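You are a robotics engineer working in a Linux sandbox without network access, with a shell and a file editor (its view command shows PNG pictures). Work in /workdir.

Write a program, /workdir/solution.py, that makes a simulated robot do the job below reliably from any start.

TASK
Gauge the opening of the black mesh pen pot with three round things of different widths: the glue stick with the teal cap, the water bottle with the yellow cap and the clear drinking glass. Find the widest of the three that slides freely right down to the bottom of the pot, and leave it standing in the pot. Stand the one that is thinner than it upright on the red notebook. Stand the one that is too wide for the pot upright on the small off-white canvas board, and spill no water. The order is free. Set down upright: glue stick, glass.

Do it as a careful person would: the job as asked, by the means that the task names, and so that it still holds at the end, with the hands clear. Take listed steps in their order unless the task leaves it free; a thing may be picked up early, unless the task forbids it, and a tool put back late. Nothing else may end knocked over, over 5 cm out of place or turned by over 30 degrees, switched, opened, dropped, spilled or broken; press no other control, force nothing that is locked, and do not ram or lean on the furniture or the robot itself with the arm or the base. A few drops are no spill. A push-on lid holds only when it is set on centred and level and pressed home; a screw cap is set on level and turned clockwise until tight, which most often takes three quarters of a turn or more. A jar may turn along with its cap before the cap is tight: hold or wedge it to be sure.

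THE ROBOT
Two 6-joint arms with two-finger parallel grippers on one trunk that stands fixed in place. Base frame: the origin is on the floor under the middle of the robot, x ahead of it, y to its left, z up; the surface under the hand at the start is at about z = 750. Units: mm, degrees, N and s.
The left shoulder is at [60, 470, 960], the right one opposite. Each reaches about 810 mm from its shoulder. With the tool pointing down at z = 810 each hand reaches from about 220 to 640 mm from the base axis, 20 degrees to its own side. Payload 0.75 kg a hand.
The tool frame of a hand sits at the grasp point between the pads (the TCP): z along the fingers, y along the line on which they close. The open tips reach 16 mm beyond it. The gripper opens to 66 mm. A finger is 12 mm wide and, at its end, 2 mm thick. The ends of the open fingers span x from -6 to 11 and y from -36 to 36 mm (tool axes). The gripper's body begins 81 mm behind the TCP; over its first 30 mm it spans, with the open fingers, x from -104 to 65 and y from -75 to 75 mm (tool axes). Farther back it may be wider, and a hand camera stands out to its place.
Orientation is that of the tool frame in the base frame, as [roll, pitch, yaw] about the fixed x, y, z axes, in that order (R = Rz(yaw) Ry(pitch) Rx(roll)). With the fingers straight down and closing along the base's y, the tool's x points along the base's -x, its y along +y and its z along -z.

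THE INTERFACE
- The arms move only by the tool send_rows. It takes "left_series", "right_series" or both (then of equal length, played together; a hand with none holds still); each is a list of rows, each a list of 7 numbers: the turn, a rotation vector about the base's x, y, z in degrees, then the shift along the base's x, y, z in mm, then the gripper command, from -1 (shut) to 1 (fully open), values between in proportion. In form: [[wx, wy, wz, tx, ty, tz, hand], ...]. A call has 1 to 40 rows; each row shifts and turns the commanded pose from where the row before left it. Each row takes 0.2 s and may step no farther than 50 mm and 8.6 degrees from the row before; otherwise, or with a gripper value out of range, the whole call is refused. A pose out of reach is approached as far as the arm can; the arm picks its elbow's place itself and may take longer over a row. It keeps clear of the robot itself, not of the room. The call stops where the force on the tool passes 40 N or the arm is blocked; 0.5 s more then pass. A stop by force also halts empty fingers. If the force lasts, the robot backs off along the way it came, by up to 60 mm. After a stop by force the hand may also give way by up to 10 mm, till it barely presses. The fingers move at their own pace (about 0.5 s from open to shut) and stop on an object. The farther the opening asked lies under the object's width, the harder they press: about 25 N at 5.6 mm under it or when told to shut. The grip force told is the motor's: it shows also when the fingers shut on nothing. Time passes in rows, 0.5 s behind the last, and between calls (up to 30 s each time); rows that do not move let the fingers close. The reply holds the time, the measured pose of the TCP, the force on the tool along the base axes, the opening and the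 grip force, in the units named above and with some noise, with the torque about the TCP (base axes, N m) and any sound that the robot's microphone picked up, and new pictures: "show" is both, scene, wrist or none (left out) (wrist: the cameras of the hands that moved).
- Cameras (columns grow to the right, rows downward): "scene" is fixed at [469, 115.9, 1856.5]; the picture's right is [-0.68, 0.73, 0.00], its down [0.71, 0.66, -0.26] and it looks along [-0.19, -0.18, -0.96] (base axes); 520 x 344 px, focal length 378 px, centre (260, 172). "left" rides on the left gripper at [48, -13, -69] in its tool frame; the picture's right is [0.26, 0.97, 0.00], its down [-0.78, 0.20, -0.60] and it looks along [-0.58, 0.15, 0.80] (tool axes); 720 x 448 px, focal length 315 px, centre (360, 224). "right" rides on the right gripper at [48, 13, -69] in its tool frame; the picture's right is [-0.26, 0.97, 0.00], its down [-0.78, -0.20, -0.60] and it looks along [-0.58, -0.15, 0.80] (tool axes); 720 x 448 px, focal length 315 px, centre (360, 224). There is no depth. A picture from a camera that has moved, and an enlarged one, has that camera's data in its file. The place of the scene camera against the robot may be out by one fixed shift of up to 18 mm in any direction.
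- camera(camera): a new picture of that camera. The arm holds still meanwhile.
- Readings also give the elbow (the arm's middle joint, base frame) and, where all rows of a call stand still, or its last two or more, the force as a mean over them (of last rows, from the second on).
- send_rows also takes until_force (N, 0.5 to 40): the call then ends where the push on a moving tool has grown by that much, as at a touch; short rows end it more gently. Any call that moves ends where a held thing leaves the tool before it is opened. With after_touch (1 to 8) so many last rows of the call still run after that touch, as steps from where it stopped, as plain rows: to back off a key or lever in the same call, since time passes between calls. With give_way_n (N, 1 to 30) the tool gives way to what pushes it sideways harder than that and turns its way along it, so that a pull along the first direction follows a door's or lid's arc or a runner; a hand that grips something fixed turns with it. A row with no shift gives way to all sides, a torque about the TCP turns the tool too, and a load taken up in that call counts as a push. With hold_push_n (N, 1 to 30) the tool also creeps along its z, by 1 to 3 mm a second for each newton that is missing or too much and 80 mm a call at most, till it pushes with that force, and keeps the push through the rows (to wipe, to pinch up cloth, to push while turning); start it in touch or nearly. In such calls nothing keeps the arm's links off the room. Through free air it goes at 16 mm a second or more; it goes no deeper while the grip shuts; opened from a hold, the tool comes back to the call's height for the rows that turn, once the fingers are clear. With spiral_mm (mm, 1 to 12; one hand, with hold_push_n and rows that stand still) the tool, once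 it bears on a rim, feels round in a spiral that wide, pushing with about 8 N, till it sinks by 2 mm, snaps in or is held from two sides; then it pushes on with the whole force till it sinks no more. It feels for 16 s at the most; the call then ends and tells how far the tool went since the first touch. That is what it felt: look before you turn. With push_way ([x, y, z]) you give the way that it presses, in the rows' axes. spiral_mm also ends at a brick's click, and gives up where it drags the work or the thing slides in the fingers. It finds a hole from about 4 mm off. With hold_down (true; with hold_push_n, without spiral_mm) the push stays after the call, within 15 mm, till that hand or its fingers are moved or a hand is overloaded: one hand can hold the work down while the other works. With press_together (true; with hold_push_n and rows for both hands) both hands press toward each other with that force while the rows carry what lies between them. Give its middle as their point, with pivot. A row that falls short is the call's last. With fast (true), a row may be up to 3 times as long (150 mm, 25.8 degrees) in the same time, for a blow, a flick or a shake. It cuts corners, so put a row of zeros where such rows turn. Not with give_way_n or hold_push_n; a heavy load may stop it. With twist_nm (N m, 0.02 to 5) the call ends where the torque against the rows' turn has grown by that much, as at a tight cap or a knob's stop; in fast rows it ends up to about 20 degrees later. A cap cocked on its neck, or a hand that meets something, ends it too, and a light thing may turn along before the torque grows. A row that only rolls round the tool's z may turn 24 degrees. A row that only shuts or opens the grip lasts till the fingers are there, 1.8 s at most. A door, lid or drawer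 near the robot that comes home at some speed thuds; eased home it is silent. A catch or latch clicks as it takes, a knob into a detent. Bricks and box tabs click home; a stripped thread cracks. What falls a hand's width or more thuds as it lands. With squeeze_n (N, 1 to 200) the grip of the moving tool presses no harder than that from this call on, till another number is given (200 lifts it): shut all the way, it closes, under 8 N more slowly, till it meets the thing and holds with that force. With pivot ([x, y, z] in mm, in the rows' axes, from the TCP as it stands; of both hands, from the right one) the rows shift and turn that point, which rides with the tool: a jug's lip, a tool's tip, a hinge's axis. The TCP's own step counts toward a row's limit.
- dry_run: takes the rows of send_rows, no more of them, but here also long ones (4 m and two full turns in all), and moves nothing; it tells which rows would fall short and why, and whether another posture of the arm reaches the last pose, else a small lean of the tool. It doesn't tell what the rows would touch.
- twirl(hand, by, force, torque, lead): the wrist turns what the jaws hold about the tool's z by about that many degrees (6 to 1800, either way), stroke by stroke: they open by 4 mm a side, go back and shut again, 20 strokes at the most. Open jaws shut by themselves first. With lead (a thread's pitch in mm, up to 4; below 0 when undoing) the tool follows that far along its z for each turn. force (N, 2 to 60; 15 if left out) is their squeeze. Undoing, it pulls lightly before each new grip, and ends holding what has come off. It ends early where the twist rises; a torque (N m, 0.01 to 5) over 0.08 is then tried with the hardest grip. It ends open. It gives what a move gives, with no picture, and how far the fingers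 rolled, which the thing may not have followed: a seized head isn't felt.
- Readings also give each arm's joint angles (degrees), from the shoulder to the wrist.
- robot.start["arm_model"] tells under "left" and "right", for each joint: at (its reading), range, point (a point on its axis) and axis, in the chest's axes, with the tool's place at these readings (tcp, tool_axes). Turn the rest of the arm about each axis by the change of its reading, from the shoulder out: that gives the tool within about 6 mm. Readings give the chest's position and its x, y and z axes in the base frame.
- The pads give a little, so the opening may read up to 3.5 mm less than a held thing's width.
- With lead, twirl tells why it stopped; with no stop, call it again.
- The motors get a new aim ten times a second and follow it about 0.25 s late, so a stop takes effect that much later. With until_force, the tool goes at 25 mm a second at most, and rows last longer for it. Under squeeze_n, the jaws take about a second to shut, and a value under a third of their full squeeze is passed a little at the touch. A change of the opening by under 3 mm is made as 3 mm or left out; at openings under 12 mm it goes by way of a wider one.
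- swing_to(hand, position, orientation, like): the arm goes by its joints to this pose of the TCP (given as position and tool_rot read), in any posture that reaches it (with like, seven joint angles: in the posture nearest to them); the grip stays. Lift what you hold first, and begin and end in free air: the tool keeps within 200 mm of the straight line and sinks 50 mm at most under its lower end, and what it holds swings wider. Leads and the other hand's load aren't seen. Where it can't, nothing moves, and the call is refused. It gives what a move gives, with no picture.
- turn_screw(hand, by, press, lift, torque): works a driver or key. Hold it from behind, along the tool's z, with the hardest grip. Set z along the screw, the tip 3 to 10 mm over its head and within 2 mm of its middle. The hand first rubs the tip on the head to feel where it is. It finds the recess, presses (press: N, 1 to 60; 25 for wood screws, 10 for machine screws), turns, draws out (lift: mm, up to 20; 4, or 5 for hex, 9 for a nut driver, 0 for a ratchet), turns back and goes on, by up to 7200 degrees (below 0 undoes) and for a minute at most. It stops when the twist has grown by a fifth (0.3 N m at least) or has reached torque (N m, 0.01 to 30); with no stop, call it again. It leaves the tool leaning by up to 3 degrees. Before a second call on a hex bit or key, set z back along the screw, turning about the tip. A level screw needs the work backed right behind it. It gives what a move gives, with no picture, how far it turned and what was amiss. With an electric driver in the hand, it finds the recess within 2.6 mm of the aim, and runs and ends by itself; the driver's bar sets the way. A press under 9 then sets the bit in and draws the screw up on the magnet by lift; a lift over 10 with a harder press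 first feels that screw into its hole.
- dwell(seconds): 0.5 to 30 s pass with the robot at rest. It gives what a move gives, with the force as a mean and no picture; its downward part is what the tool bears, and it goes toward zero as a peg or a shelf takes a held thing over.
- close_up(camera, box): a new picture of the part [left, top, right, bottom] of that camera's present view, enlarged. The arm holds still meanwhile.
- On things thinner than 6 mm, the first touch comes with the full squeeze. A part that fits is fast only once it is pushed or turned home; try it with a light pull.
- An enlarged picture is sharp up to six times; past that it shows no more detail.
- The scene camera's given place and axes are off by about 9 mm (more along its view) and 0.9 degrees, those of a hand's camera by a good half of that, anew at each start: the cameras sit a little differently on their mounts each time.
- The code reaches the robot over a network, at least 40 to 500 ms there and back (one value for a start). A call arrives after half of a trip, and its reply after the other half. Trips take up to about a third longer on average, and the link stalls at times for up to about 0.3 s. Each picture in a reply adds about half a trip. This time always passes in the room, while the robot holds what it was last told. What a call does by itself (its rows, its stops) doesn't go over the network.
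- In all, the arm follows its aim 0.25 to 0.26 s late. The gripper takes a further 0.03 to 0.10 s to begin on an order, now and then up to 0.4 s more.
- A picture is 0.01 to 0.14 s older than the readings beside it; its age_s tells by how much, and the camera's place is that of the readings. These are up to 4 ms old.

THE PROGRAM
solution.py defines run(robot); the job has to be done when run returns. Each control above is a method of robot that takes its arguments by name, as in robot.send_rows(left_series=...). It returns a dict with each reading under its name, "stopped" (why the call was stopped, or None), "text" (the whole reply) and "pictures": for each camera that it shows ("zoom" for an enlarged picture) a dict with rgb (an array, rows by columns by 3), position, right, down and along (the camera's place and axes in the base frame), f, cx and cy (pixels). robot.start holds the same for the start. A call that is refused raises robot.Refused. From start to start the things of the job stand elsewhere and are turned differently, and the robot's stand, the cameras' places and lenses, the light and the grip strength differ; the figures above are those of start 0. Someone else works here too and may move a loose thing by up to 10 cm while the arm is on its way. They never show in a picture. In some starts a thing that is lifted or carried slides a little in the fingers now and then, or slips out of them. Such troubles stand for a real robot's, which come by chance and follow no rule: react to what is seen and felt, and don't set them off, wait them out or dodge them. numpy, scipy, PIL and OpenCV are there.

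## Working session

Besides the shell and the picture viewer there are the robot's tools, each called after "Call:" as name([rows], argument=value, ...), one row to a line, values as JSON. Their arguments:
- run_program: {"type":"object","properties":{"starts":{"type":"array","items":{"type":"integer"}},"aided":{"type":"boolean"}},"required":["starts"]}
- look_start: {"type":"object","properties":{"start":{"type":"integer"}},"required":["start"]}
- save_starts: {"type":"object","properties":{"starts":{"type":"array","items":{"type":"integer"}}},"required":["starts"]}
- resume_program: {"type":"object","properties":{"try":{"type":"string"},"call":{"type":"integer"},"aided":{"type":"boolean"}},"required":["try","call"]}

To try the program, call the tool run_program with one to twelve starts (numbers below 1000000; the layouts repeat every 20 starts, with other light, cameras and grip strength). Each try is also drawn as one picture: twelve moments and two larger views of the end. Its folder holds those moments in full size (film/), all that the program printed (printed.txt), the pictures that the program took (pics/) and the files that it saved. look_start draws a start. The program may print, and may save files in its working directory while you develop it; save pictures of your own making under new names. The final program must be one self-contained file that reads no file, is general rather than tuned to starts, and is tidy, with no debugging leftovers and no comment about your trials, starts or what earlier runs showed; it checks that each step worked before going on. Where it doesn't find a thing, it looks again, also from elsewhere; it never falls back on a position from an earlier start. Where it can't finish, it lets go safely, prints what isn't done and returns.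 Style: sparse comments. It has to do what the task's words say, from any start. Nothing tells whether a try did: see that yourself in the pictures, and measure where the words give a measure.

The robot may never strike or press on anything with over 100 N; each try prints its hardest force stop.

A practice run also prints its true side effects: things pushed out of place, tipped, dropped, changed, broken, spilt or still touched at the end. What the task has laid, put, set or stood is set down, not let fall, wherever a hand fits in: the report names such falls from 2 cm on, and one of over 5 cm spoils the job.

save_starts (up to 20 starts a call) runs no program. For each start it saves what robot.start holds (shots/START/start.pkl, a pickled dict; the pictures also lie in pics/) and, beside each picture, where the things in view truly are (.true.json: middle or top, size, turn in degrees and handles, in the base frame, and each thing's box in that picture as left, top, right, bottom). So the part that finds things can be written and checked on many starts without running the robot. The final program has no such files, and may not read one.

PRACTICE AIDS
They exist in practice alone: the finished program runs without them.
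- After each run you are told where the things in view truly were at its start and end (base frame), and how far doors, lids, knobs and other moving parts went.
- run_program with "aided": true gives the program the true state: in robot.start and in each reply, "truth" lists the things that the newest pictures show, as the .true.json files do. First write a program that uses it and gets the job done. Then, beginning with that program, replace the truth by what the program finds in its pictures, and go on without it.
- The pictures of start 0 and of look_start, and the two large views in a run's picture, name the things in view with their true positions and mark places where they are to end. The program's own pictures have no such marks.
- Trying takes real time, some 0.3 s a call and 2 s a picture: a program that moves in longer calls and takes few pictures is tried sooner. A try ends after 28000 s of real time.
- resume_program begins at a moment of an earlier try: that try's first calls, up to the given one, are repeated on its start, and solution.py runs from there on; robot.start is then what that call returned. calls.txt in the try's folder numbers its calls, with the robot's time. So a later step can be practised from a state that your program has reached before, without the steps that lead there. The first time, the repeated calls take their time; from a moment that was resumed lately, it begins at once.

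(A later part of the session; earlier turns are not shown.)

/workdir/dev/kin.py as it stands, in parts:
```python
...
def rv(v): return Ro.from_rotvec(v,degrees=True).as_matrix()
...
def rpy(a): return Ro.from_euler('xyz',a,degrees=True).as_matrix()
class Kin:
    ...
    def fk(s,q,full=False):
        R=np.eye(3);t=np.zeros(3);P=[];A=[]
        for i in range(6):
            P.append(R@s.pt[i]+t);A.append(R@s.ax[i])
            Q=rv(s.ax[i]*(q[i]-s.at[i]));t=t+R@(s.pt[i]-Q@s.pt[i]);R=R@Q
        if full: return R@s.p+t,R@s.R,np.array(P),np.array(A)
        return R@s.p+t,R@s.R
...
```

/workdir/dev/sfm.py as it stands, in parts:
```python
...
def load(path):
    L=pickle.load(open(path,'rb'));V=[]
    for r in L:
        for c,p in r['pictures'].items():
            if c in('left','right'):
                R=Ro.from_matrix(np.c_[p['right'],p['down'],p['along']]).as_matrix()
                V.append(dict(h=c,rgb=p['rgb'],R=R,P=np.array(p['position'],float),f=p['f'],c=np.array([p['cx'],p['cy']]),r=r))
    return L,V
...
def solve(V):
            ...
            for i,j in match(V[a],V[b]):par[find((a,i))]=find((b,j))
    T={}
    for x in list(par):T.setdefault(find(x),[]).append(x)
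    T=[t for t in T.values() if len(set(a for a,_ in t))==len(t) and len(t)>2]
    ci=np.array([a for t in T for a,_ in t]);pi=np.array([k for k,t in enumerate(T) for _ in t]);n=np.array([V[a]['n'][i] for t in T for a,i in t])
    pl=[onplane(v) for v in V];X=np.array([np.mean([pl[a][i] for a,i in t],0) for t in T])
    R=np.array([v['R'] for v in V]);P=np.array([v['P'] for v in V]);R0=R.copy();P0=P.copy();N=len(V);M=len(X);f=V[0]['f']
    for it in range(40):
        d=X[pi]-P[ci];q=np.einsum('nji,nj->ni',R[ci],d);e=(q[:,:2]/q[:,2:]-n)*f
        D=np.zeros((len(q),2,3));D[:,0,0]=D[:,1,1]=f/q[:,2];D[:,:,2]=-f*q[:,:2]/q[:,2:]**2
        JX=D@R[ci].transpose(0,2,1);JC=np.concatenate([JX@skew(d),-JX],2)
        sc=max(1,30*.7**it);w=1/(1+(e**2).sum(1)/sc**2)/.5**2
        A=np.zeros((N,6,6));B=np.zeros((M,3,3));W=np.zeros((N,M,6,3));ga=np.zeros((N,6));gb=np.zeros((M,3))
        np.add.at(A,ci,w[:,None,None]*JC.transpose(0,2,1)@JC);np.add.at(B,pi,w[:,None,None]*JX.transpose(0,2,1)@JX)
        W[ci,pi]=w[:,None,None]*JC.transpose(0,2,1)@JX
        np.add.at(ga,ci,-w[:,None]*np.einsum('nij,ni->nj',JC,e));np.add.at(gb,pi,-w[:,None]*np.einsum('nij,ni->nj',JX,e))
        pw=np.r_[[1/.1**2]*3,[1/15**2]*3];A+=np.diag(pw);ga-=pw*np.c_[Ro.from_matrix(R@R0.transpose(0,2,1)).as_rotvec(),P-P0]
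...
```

```bash
cd /workdir; python3 - <<'E'
import sys;sys.path.insert(0,'dev')
from kin import *
import cv2
np.set_printoptions(precision=1,suppress=True,linewidth=170)
st,V=pickle.load(open('runs/002_start0/sfm.pkl','rb'))
ims=[]
for h,mr,mt in(('left',[.21,-.12,-.02],[7.46,1.91,-2.47]),('right',[.26,.62,-.11],[9.14,4.01,.05])):
    W=[v for v in V if v['h']==h];K=Kin(st,h)
    for v in W[:9]:
        R=rpy(v['r'][h+'_tool_rot']);q=np.array(v['r'][h+'_joint angles'])[K.idx];p,Rk=K.fk(q)
        print(h,R.T@(v['P']-v['r'][h+'_position']),Rk.T@(v['P']-p),v['r']['chest position'])
    v=W[0];R=rpy(v['r'][h+'_tool_rot']);t=R.T@(v['P']-v['r'][h+'_position']);Rc=R.T@v['R']
    im=np.percentile([w['rgb'] for w in W],70,axis=0).astype(np.uint8);im=cv2.resize(im,None,fx=2,fy=2)
    for col,tt,RR in(((255,0,0),t,Rc),((0,255,0),t+mt,rv(mr)@Rc)):
        for x in(-6,6):
            for y in(-33,33):
                for z in(16,0):
                    q=(np.array([x,y,z])-tt)@RR;u=(v['f']*q[:2]/q[2]+v['c'])*2;cv2.circle(im,tuple(int(a) for a in u),3,col,-1)
    ims.append(np.clip(im[150:650,250:1250]*1.5,0,255))
cv2.imwrite('v/a.png',np.vstack(ims)[...,::-1].astype(np.uint8))
E
```

```text
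left [ 47.7 -11.8 -69.8] [ 47.8 -11.6 -70. ] [0.1, 0.0, 959.8]
left [ 48.2 -12.  -70.1] [ 48.  -11.8 -70. ] [0.1, 0.0, 959.8]
left [ 47.4 -11.7 -69.7] [ 47.8 -11.5 -70.3] [0.1, 0.0, 959.8]
left [ 48.3 -11.8 -69.9] [ 48.4 -12.  -70.2] [0.1, 0.0, 959.8]
left [ 46.9 -11.8 -70. ] [ 46.8 -11.7 -69.8] [0.1, 0.0, 959.8]
left [ 47.8 -11.8 -69.9] [ 48.1 -12.  -70.1] [0.1, 0.0, 959.8]
left [ 47.8 -12.  -69.7] [ 47.8 -11.7 -70. ] [0.1, 0.0, 959.8]
left [ 48.4 -11.8 -70. ] [ 48.4 -12.4 -70.2] [0.1, 0.0, 959.8]
left [ 48.9 -12.7 -69.9] [ 48.7 -13.1 -69.9] [0.1, 0.0, 959.8]
right [ 47.5  13.  -70. ] [ 47.5  13.1 -69.9] [0.1, 0.0, 959.8]
right [ 47.4  12.8 -69.7] [ 47.4  12.9 -70.2] [0.1, 0.0, 959.8]
right [ 47.1  12.7 -69.7] [ 47.1  13.  -70. ] [0.1, 0.0, 959.8]
right [ 47.7  13.1 -70.1] [ 47.6  13.4 -70.2] [0.1, 0.0, 959.8]
right [ 47.7  13.4 -70.1] [ 47.6  13.6 -70.3] [0.1, 0.0, 959.8]
right [ 47.4  13.  -70. ] [ 47.5  13.  -70. ] [0.1, 0.0, 959.8]
right [ 47.3  12.4 -70. ] [ 47.5  12.4 -70.1] [0.1, 0.0, 959.8]
right [ 47.3  12.1 -69.9] [ 47.1  12.6 -70.2] [0.1, 0.0, 959.8]
right [ 47.   12.6 -69.7] [ 47.   12.7 -69.9] [0.1, 0.0, 959.8]
```

View /workdir/v/a.png

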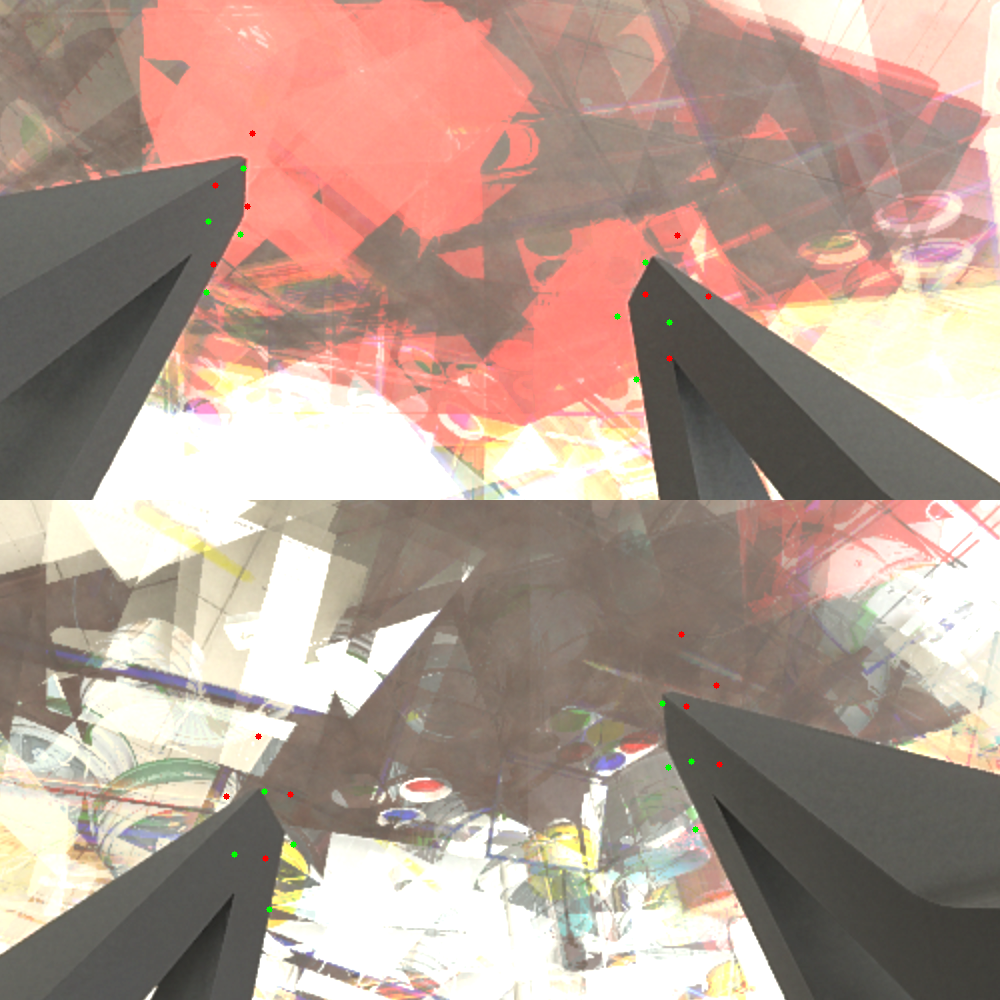

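```bash
cd /workdir; mkdir -p src; cat > src/a_head.py <<'E'
"""Gauge the pen pot: bottle into the pot, glue stick onto the notebook, glass onto the canvas board.

The hand cameras first map the desk, which also calibrates both arms. Units: mm, degrees, N.
"""
from functools import cached_property

import cv2
import numpy as np
from scipy import ndimage, optimize
from scipy.spatial.transform import Rotation

DESK = 750.0
UP = np.array([0.0, 0.0, 1.0])
JAWS = 66.0
SIDES = {"left": 1, "right": -1}


class Trouble(Exception):
    """A step did not work."""


def rot(vector):
    return cv2.Rodrigues(np.radians(np.asarray(vector, float)))[0]


def rotvec(matrix):
    return Rotation.from_matrix(matrix).as_rotvec(degrees=True)


def norm(v):
    return np.linalg.norm(v, axis=-1)


def unit(v):
    return v / np.maximum(norm(v), 1e-9)[..., None]


def at(xy, z):
    return np.array([xy[0], xy[1], z], float)


def heading(azimuth):
    return np.array([np.cos(np.radians(azimuth)), np.sin(np.radians(azimuth))])


def bearing(v):
    return np.degrees(np.arctan2(v[1], v[0]))


def turn_between(a, b, axis):
    a, b = a - axis * (a @ axis), b - axis * (b @ axis)
    return np.degrees(np.arctan2(np.cross(a, b) @ axis, a @ b))


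def tool(azimuth, tilt=0.0):
    """Fingers down, then raised by tilt toward the azimuth; the jaws close across it."""
    return rot([0, 0, azimuth]) @ rot([0, -tilt, 0]) @ np.diag([-1.0, 1.0, -1.0])


def skew(v):
    return np.cross(np.eye(3), v[..., None, :])


E
cat > src/b_arm.py <<'E'
class Arm:
    """Kinematics of one arm, with the errors between its readings and its true pose."""

    JOINTS = [0, 1, 3, 4, 5, 6]
    # Joint offsets, sag of shoulder, elbow and wrist, base shift, camera turn, camera shift.
    SPREAD = np.array([0.7, 0.8, 0.8, 2, 2, 2] + [0.3, 0.3, 0.6] + [1.0] * 3 + [0.6] * 3 + [5.0] * 3)

    def __init__(self, side, start):
        model = start["arm_model"][side]
        chest, origin = np.array(start["chest axes"]).T, np.array(start["chest position"])
        self.side, self.sign = side, SIDES[side]
        self.range = np.array(model["range"])[self.JOINTS]
        self.points = np.array(model["point"])[self.JOINTS] @ chest.T + origin
        self.axes = unit(np.array(model["axis"])[self.JOINTS] @ chest.T)
        self.tcp = chest @ model["tcp"] + origin
        self.frame = Rotation.from_matrix(chest @ np.array(model["tool_axes"]).T).as_matrix()
        self.tcp, self.frame, self.points, self.axes = self.chain(-np.array(model["at"])[self.JOINTS])
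        self.shoulder = self.points[1]
        self.error = np.zeros(len(self.SPREAD))
        self.grip = 1.0
        self.read(start)
        p, R = self.chain(self.q)[:2]
        picture = start["pictures"][side]
        self.mount = R.T @ (picture["position"] - p), R.T @ camera_axes(picture)

    def read(self, reply):
        self.opening = reply[self.side + "_opening"]
        self.force = np.array(reply[self.side + "_force"])
        q = np.array(reply[self.side + "_joint angles"])[self.JOINTS]
        p, _, points, axes = self.chain(q)
        J = np.radians(np.cross(axes, p - points)).T
        self.q = q + J.T @ np.linalg.solve(J @ J.T + 9 * np.eye(3), reply[self.side + "_position"] - p)

    def chain(self, q):
        R, t, points, axes = np.eye(3), np.zeros(3), [], []
        for point, axis, angle in zip(self.points, self.axes, q):
            points.append(R @ point + t)
            axes.append(R @ axis)
            R = R @ rot(axis * angle)
            t = points[-1] - R @ point
        return R @ self.tcp + t, R @ self.frame, np.array(points), np.array(axes)

    def offsets(self, q, error):
        p, _, points, axes = self.chain(q)
        lever = -np.cross(axes, (p + points[4]) / 2 - points)[:, 2]
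        offsets = error[:6].copy()
        offsets[[1, 2, 4]] += error[6:9] * lever[[1, 2, 4]] / [400, 300, 100]
        return offsets

    def pose(self, q=None, error=None):
        q = self.q if q is None else q
        error = self.error if error is None else error
        p, R = self.chain(q + self.offsets(q, error))[:2]
        return p + error[9:12], R

    def lens(self, error=None):
        error = self.error if error is None else error
        return self.mount[0] + error[15:18], rot(error[12:15]) @ self.mount[1]

    def camera(self, q=None, error=None):
        p, R = self.pose(q, error)
        place, axes = self.lens(error)
        return p + R @ place, R @ axes

    def solve(self, p, R, bend=1):
        """Joint readings for a true pose, with the wrist bent down (1) or up (-1); None if out of reach."""
        shoulder, elbow, wrist = self.points[[1, 2, 4]]
        a = self.axes
        goal = p - self.error[9:12] + R @ self.frame.T @ (wrist - self.tcp) - shoulder
        upper, fore = elbow - shoulder, wrist - elbow
        cosine = (goal @ goal - upper @ upper - fore @ fore) / (2 * norm(upper) * norm(fore))
        if abs(cosine) > 0.94:
            return None
        q = np.zeros(6)
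        q[0] = turn_between(np.cross(a[1], UP), goal, a[0])
        q[2] = np.degrees(np.arccos(cosine)) - turn_between(upper, fore, a[2])
        q[1] = turn_between(upper + rot(a[2] * q[2]) @ fore, rot(-a[0] * q[0]) @ goal, a[1])
        rest = (rot(a[0] * q[0]) @ rot(a[1] * q[1]) @ rot(a[2] * q[2])).T @ R @ self.frame.T
        hinge = bend * unit(np.cross(a[3], rest @ a[5] * np.sign(a[3] @ a[5])))
        q[3] = turn_between(a[4], hinge, a[3])
        q[4] = turn_between(a[5], rest @ a[5], hinge)
        q[5] = turn_between(a[4], (rot(a[3] * q[3]) @ rot(a[4] * q[4])).T @ rest @ a[4], a[5])
        q -= self.offsets(q, self.error)
        inside = np.all((q > self.range[:, 0] + 4) & (q < self.range[:, 1] - 4))
        return q if inside and bend * q[4] > 12 else None

    def rows(self, path, count, grip=None):
        """Rows along a path of joint readings, easing in and out."""
        path, lengths = np.array(path), self.lengths(path)
        share = np.linspace(0, 1, count + 1)
        if count > 3:
            share = (1 - np.cos(np.pi * share)) / 2
        marks = np.r_[0, np.cumsum(lengths + 1e-6)]
        joints = np.array([np.interp(share * marks[-1], marks, column) for column in path.T]).T
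        poses = [self.chain(q)[:2] for q in joints]
        return [[float(x) for x in (*rotvec(B @ A.T), *(b - a), self.grip)]
                for (a, A), (b, B) in zip(poses, poses[1:])]

    def lengths(self, path):
        """Length of each leg, with a degree of turn counted as 5 mm."""
        lengths = []
        for a, b in zip(path, path[1:]):
            poses = [self.chain(a + (b - a) * t)[:2] for t in np.linspace(0, 1, 5)]
            lengths.append(4 * max(max(norm(q - p), 5 * norm(rotvec(Q @ P.T)))
                                   for (p, P), (q, Q) in zip(poses, poses[1:])))
        return np.array(lengths)


E
cat > src/c_map.py <<'E'
def camera_axes(picture):
    return Rotation.from_matrix(np.c_[picture["right"], picture["down"], picture["along"]]).as_matrix()


class View:
    """A hand camera's picture and the best known pose of that camera."""

    FINGER = np.array([[x, y, z] for z, xs, ys in ((18, (-8, 9), (-1, 4)), (-55, (-36, 36), (-1, 34)))
                       for x in xs for y in ys], float)

    def __init__(self, picture, arm):
        self.rgb, self.f = picture["rgb"], picture["f"]
        self.centre = np.array([picture["cx"], picture["cy"]]) - 0.5
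        self.arm, self.q, self.opening = arm, arm.q.copy(), arm.opening
        self.P, self.R = arm.camera()

    def project(self, X):
        local = (X - self.P) @ self.R
        return self.f * local[..., :2] / np.maximum(local[..., 2:], 1.0) + self.centre

    def cast(self, uv, z):
        ray = np.concatenate([(uv - self.centre) / self.f, np.ones(uv.shape[:-1] + (1,))], -1) @ self.R.T
        return self.P + ray * ((z - self.P[2]) / np.minimum(ray[..., 2:], -0.05))

    def sample(self, image, X):
        uv = self.project(X).astype(np.float32)
        flat = uv.reshape(-1, uv.shape[-2], 2)
        return cv2.remap(image, flat, None, cv2.INTER_LINEAR).reshape(uv.shape[:-1] + image.shape[2:])

    @cached_property
    def clear(self):
        """1 where the hand's own fingers do not hide the room."""
        place, axes = self.arm.lens()
        mask = np.ones(self.rgb.shape[:2], np.uint8)
        for side in (1, -1):
            local = ((self.FINGER + [0, self.opening / 2, 0]) * [1, side, 1] - place) @ axes
            uv = self.f * local[:, :2] / np.maximum(local[:, 2:], 3.0) + self.centre
            cv2.fillConvexPoly(mask, cv2.convexHull(uv.astype(np.int32)), 0)
        return cv2.erode(mask, np.ones((5, 5)), borderValue=0).astype(np.float32)

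    @cached_property
    def shade(self):
        grey = cv2.cvtColor(self.rgb, cv2.COLOR_RGB2GRAY).astype(np.float32)
        return np.log(cv2.GaussianBlur(grey, (0, 0), 0.6) + 12)

    @cached_property
    def features(self):
        detail = self.shade - cv2.GaussianBlur(self.shade, (0, 0), 12)
        image = (128 + 110 * np.tanh(3 * detail)).astype(np.uint8)
        keys, words = cv2.SIFT_create(2500, contrastThreshold=0.02).detectAndCompute(image, None)
        if len(keys) < 2:
            return np.zeros((0, 2)), np.zeros((0, 128), np.float32)
        return np.array([k.pt for k in keys]) - 0.25, np.sqrt(words / words.sum(1, keepdims=True))


def match(a, b):
    """Pairs of features that show the same spot of the desk in two views."""
    (ua, wa), (ub, wb) = a.features, b.features
    if min(len(ua), len(ub)) < 12:
        return []
    likeness = wa @ wb.T
    i, j = np.arange(len(ua)), likeness.argmax(1)
    best, mutual = likeness[i, j], likeness.argmax(0)[j] == i
    likeness[i, j] = -1
    good = mutual & (1 - best < 0.64 * (1 - likeness.max(1))) & (norm(ua - ub[j]) > 3)
    good &= norm(a.cast(ua, DESK) - b.cast(ub[j], DESK)) < 150
    i, j = i[good], j[good]
    if len(i) < 12:
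        return []
    inliers = cv2.findHomography(ua[i], ub[j], cv2.RANSAC, 3.0)[1]
    if inliers is None or inliers.sum() < 12:
        return []
    return np.c_[i, j][inliers.ravel() > 0]


def reprojection(X, P, R, f, seen):
    """Pixel errors, with their derivatives by the camera's pose and by the points."""
    offset = X - P
    local = np.einsum("nji,nj->ni", R, offset)
    depth = np.maximum(local[:, 2:], 20.0)
    D = np.concatenate([np.eye(2) * np.ones((len(X), 1, 1)), -(local[:, :2] / depth)[..., None]], 2)
    by_point = D * (f / depth)[..., None] @ R.transpose(0, 2, 1)
    by_pose = np.concatenate([np.radians(by_point @ skew(offset)), -by_point], 2)
    return f * local[:, :2] / depth - seen, by_pose, by_point


def pose_gap(a, b):
    return np.r_[rotvec(a[1] @ b[1].T), a[0] - b[0]]


class DeskMap:
    """Feature points of the desk, adjusted together with the views and the arms' errors."""

    PLAY = np.array([0.2] * 3 + [0.8] * 3)

    def __init__(self, views, arms):
        self.views, self.arms = views, arms
        tracks = self.tracks()
        if len(tracks) < 80:
            raise Trouble("the cameras see too little of the desk")
        self.owner = np.array([k for k, track in enumerate(tracks) for _ in track])
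        self.seer = np.array([v for track in tracks for v, _ in track])
        self.uv = np.array([views[v].features[0][i] for track in tracks for v, i in track])
        self.words = np.array([views[v].features[1][i] for track in tracks for v, i in track])
        self.X = np.array([np.mean([views[v].cast(views[v].features[0][i], DESK) for v, i in track], 0)
                           for track in tracks])
        for step in range(25):
            misses = self.adjust(max(1.0, 30 * 0.7 ** step))
        self.words, self.spots = self.words[misses < 1.5], self.X[self.owner[misses < 1.5]]

    def tracks(self):
        parent = {}

        def root(x):
            while parent.setdefault(x, x) != x:
                x = parent[x]
            return x

        for a, view in enumerate(self.views):
            for b in range(a):
                for i, j in match(view, self.views[b]):
                    parent[root((a, i))] = root((b, j))
        groups = {}
        for x in list(parent):
            groups.setdefault(root(x), []).append(x)
        return [g for g in groups.values() if len({v for v, _ in g}) == len(g) > 2]

    def adjust(self, scale):
        views, seer, owner = self.views, self.seer, self.owner
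        n, m, k = len(views), len(self.X), len(Arm.SPREAD)
        P, R, centre = (np.array([getattr(v, name) for v in views])[seer] for name in ("P", "R", "centre"))
        f = np.array([[v.f] for v in views])[seer]
        miss, by_pose, by_point = reprojection(self.X[owner], P, R, f, self.uv - centre)
        weight = (4 / (1 + (norm(miss) / scale) ** 2))[:, None, None]
        pose_t, point_t = weight * by_pose.transpose(0, 2, 1), weight * by_point.transpose(0, 2, 1)
        B, b = np.tile(np.eye(3) * 1e-4, (m, 1, 1)), np.zeros((m, 3))
        np.add.at(B, owner, point_t @ by_point)
        np.add.at(b, owner, -(point_t @ miss[..., None])[..., 0])
        height = self.X[:, 2] - DESK
        flat = 0.25 / (1 + (height / max(1.5, scale)) ** 2) ** 2
        B[:, 2, 2] += flat
        b[:, 2] -= flat * height
        W = np.zeros((n, m, 6, 3))
        W[seer, owner] = pose_t @ by_point
        inverse = np.linalg.inv(B)
        Y, W = (x.transpose(0, 2, 1, 3).reshape(6 * n, 3 * m) for x in (W @ inverse, W))
        H, g = np.zeros((6 * n + 2 * k,) * 2), np.zeros(6 * n + 2 * k)
        H[:6 * n, :6 * n], g[:6 * n] = -Y @ W.T, -Y @ b.ravel()
        slots = {arm: slice(6 * n + k * i, 6 * n + k * (i + 1)) for i, arm in enumerate(self.arms)}
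        for i, view in enumerate(views):
            own, mine, arm = slice(6 * i, 6 * i + 6), seer == i, view.arm
            H[own, own] += (pose_t[mine] @ by_pose[mine]).sum(0)
            g[own] -= (pose_t[mine] @ miss[mine][..., None]).sum(0)[:, 0]
            model = arm.camera(view.q)
            J = np.zeros((6, len(g)))
            J[:, own] = np.eye(6)
            J[:, slots[arm]] = -10 * np.array(
                [pose_gap(arm.camera(view.q, arm.error + 0.1 * e), model) for e in np.eye(k)]).T
            J, gap = J / self.PLAY[:, None], pose_gap((view.P, view.R), model) / self.PLAY
            trust = 1 / (1 + gap @ gap / 16)
            H += trust * J.T @ J
            g -= trust * J.T @ gap
        for arm, slot in slots.items():
            H[slot, slot] += np.diag(Arm.SPREAD ** -2)
            g[slot] -= arm.error / Arm.SPREAD ** 2
        step = np.linalg.solve(H, g)
        self.X += (inverse @ (b - (W.T @ step[:6 * n]).reshape(m, 3))[..., None])[..., 0]
        for view, change in zip(views, step[:6 * n].reshape(n, 6)):
            view.P, view.R = view.P + change[3:], rot(change[:3]) @ view.R
        for arm, slot in slots.items():
            arm.error = arm.error + step[slot]
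        return norm(miss)

    def register(self, view):
        """Refine a later view's pose against the map; returns how many points agree."""
        uv, words = view.features
        expected = view.project(self.spots)
        shown = np.flatnonzero(np.all((expected > -30) & (expected < np.add(view.rgb.shape[1::-1], 30)), 1))
        if min(len(shown), len(uv)) < 12:
            return 0
        likeness = words @ self.words[shown].T
        for axis in (0, 1):
            likeness[abs(uv[:, axis, None] - expected[shown, axis]) > 0.1 * view.f] = 0
        good = likeness.max(1) > 0.92
        X, seen = self.spots[shown[likeness.argmax(1)[good]]], uv[good] - view.centre
        if len(X) < 12:
            return 0
        model, (P, R), slack = (view.P, view.R), (view.P, view.R), 3 * self.PLAY
        for step in range(20):
            miss, J, _ = reprojection(X, P, np.tile(R, (len(X), 1, 1)), view.f, seen)
            weighted = J.transpose(0, 2, 1) / ((1 + (norm(miss) / max(1.5, 15 * 0.7 ** step)) ** 2) ** 2)[:, None, None]
            change = -np.linalg.solve((weighted @ J).sum(0) + np.diag(slack ** -2),
                                      (weighted @ miss[..., None]).sum(0)[:, 0] + pose_gap((P, R), model) / slack ** 2)
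            P, R = P + change[3:], rot(change[:3]) @ R
        agree = int((norm(miss) < 2).sum())
        if agree < 12:
            return 0
        view.P, view.R = P, R
        return agree


E
cat > dev/log.py <<'E'


import pickle as _pickle, time as _time
class _Spy:
    def __init__(s,r):s.r=r;s.start=r.start;s.Refused=r.Refused;s.log=[('start',{},r.start)]
    def __getattr__(s,n):
        f=getattr(s.r,n)
        def g(**k):
            r=f(**k);s.log.append((n,k,r));return r
        return g
_run=run
def run(robot):
    np.set_printoptions(precision=1,suppress=True,linewidth=170)
    s=_Spy(robot)
    try:_run(s)
    finally:_pickle.dump(s.log,open('log.pkl','wb'))
E
cat > dev/e4.py <<'E'
TOUR=[(290,400,1090,0,0),(400,430,1080,-80,15),(420,270,1070,-115,30),(370,200,1080,-55,0),(320,50,1090,-35,10),(270,130,1080,-5,-12),(380,160,1070,55,-10),(350,330,1060,30,35)]
def run(robot):
    arms=[Arm(s,robot.start) for s in SIDES]
    for a in arms:print(a.solve(*a.chain(a.q)[:2])-a.q)
    for i in range(8):
        paths={}
        for a,k in zip(arms,(i,[0,7,6,5,1,2,3,4][i] if 0 else [0,4,5,7,1,2,3,6][i])):
            x,y,z,az,ti=TOUR[k];q=a.solve(np.array([x,y*a.sign,z]),tool(az*a.sign,ti));paths[a]=[a.q,q]
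        n=int(max(a.lengths(p).sum() for a,p in paths.items())*1.6/38)+2
        rows={a.side+'_series':a.rows(p,n)+[[0]*6+[1]] for a,p in paths.items()}
        for s in range(0,n+1,40):
            r=robot.send_rows(**{k:v[s:s+40] for k,v in rows.items()},show='wrist' if s+40>n else 'none')
        for a in arms:a.read(r)
        print(i,n,r['time'],r['stopped'],[(a.q-p[1]) for a,p in paths.items()])
E
cat src/[abc]_*.py dev/e4.py dev/log.py > solution.py; python3 - <<'E'
exec(open('solution.py').read())
import pickle
np.set_printoptions(precision=1,suppress=True,linewidth=170)
st=pickle.load(open('shots/0/start.pkl','rb'))
for s in SIDES:
    a=Arm(s,st);print(a.q,a.solve(*a.chain(a.q)[:2]))
    for x,y,z,az,ti in TOUR:
        p=np.array([x,y*a.sign,z]);R=tool(az*a.sign,ti);q=a.solve(p,R);print(q,None if q is None else pose_gap(a.pose(q),(p,R)))
    p=np.array([450,0,958]);R=tool(bearing(p-a.shoulder),90);q=a.solve(p,R,-1);print(q,pose_gap(a.pose(q),(p,R)))
E
```

```text
[ 61.   21.5  59.    0.  100.3  60.9] [ 61.   21.5  59.    0.  100.3  60.9]
[ 16.9 -22.2 106.5   0.   95.7  16.9] [ 0. -0. -0.  0. -0. -0.]
[ -1.9  -5.4  93.7  14.8  89.6 -81.8] [ 0. -0.  0. -0.  0.  0.]
[ 15.2  11.2  78.7  29.6  94.9 -98.5] [ 0. -0.  0. -0.  0.  0.]
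[ 41.1  10.5  72.7  -0.   96.9 -14. ] [ 0. -0. -0. -0.  0.  0.]
[59.9 22.9 52.9 -4.2 95.2 24.2] [ 0. -0.  0.  0. -0.  0.]
[ 53.8  13.5  69.2   9.4 105.   50.6] [ 0. -0. -0.  0. -0. -0.]
[39.6 16.7 66.2 10.1 96.1 95.8] [ 0. -0.  0.  0.  0. -0.]
[ 46.  -15.5 113.4 -35.   75.5  82.9] [ 0.  0.  0.  0. -0.  0.]
[ 50.3  32.3 105.9   0.  -48.1  -0. ] [-0.  0. -0. -0. -0. -0.]
[ 37.3  -5.4  80.2   0.  105.7  37.3] [ 37.3  -5.4  80.2   0.  105.7  37.3]
[ 16.9 -22.2 106.5   0.   95.7  16.9] [ 0.  0. -0. -0.  0.  0.]
[ -1.9  -5.3  93.6  14.8  89.5 -81.8] [ 0.  -0.  -0.   0.1 -0.   0. ]
[ 15.3  11.2  78.7  29.6  94.9 -98.5] [ 0.  -0.  -0.   0.1  0.   0. ]
[ 41.1  10.5  72.6  -0.   96.9 -14. ] [ 0.  0. -0.  0. -0. -0.]
[59.9 22.9 52.9 -4.2 95.2 24.2] [ 0.  0.  0. -0.  0. -0.]
[ 53.8  13.6  69.2   9.4 105.1  50.6] [ 0.  0. -0. -0.  0.  0.]
[39.6 16.8 66.1 10.1 96.1 95.8] [ 0.   0.  -0.  -0.   0.1  0. ]
[ 46.  -15.5 113.4 -35.   75.5  82.9] [ 0.   0.  -0.  -0.   0.  -0.1]
[ 50.3  32.3 105.8   0.  -48.1  -0. ] [ 0.  0.  0.  0. -0.  0.]
```

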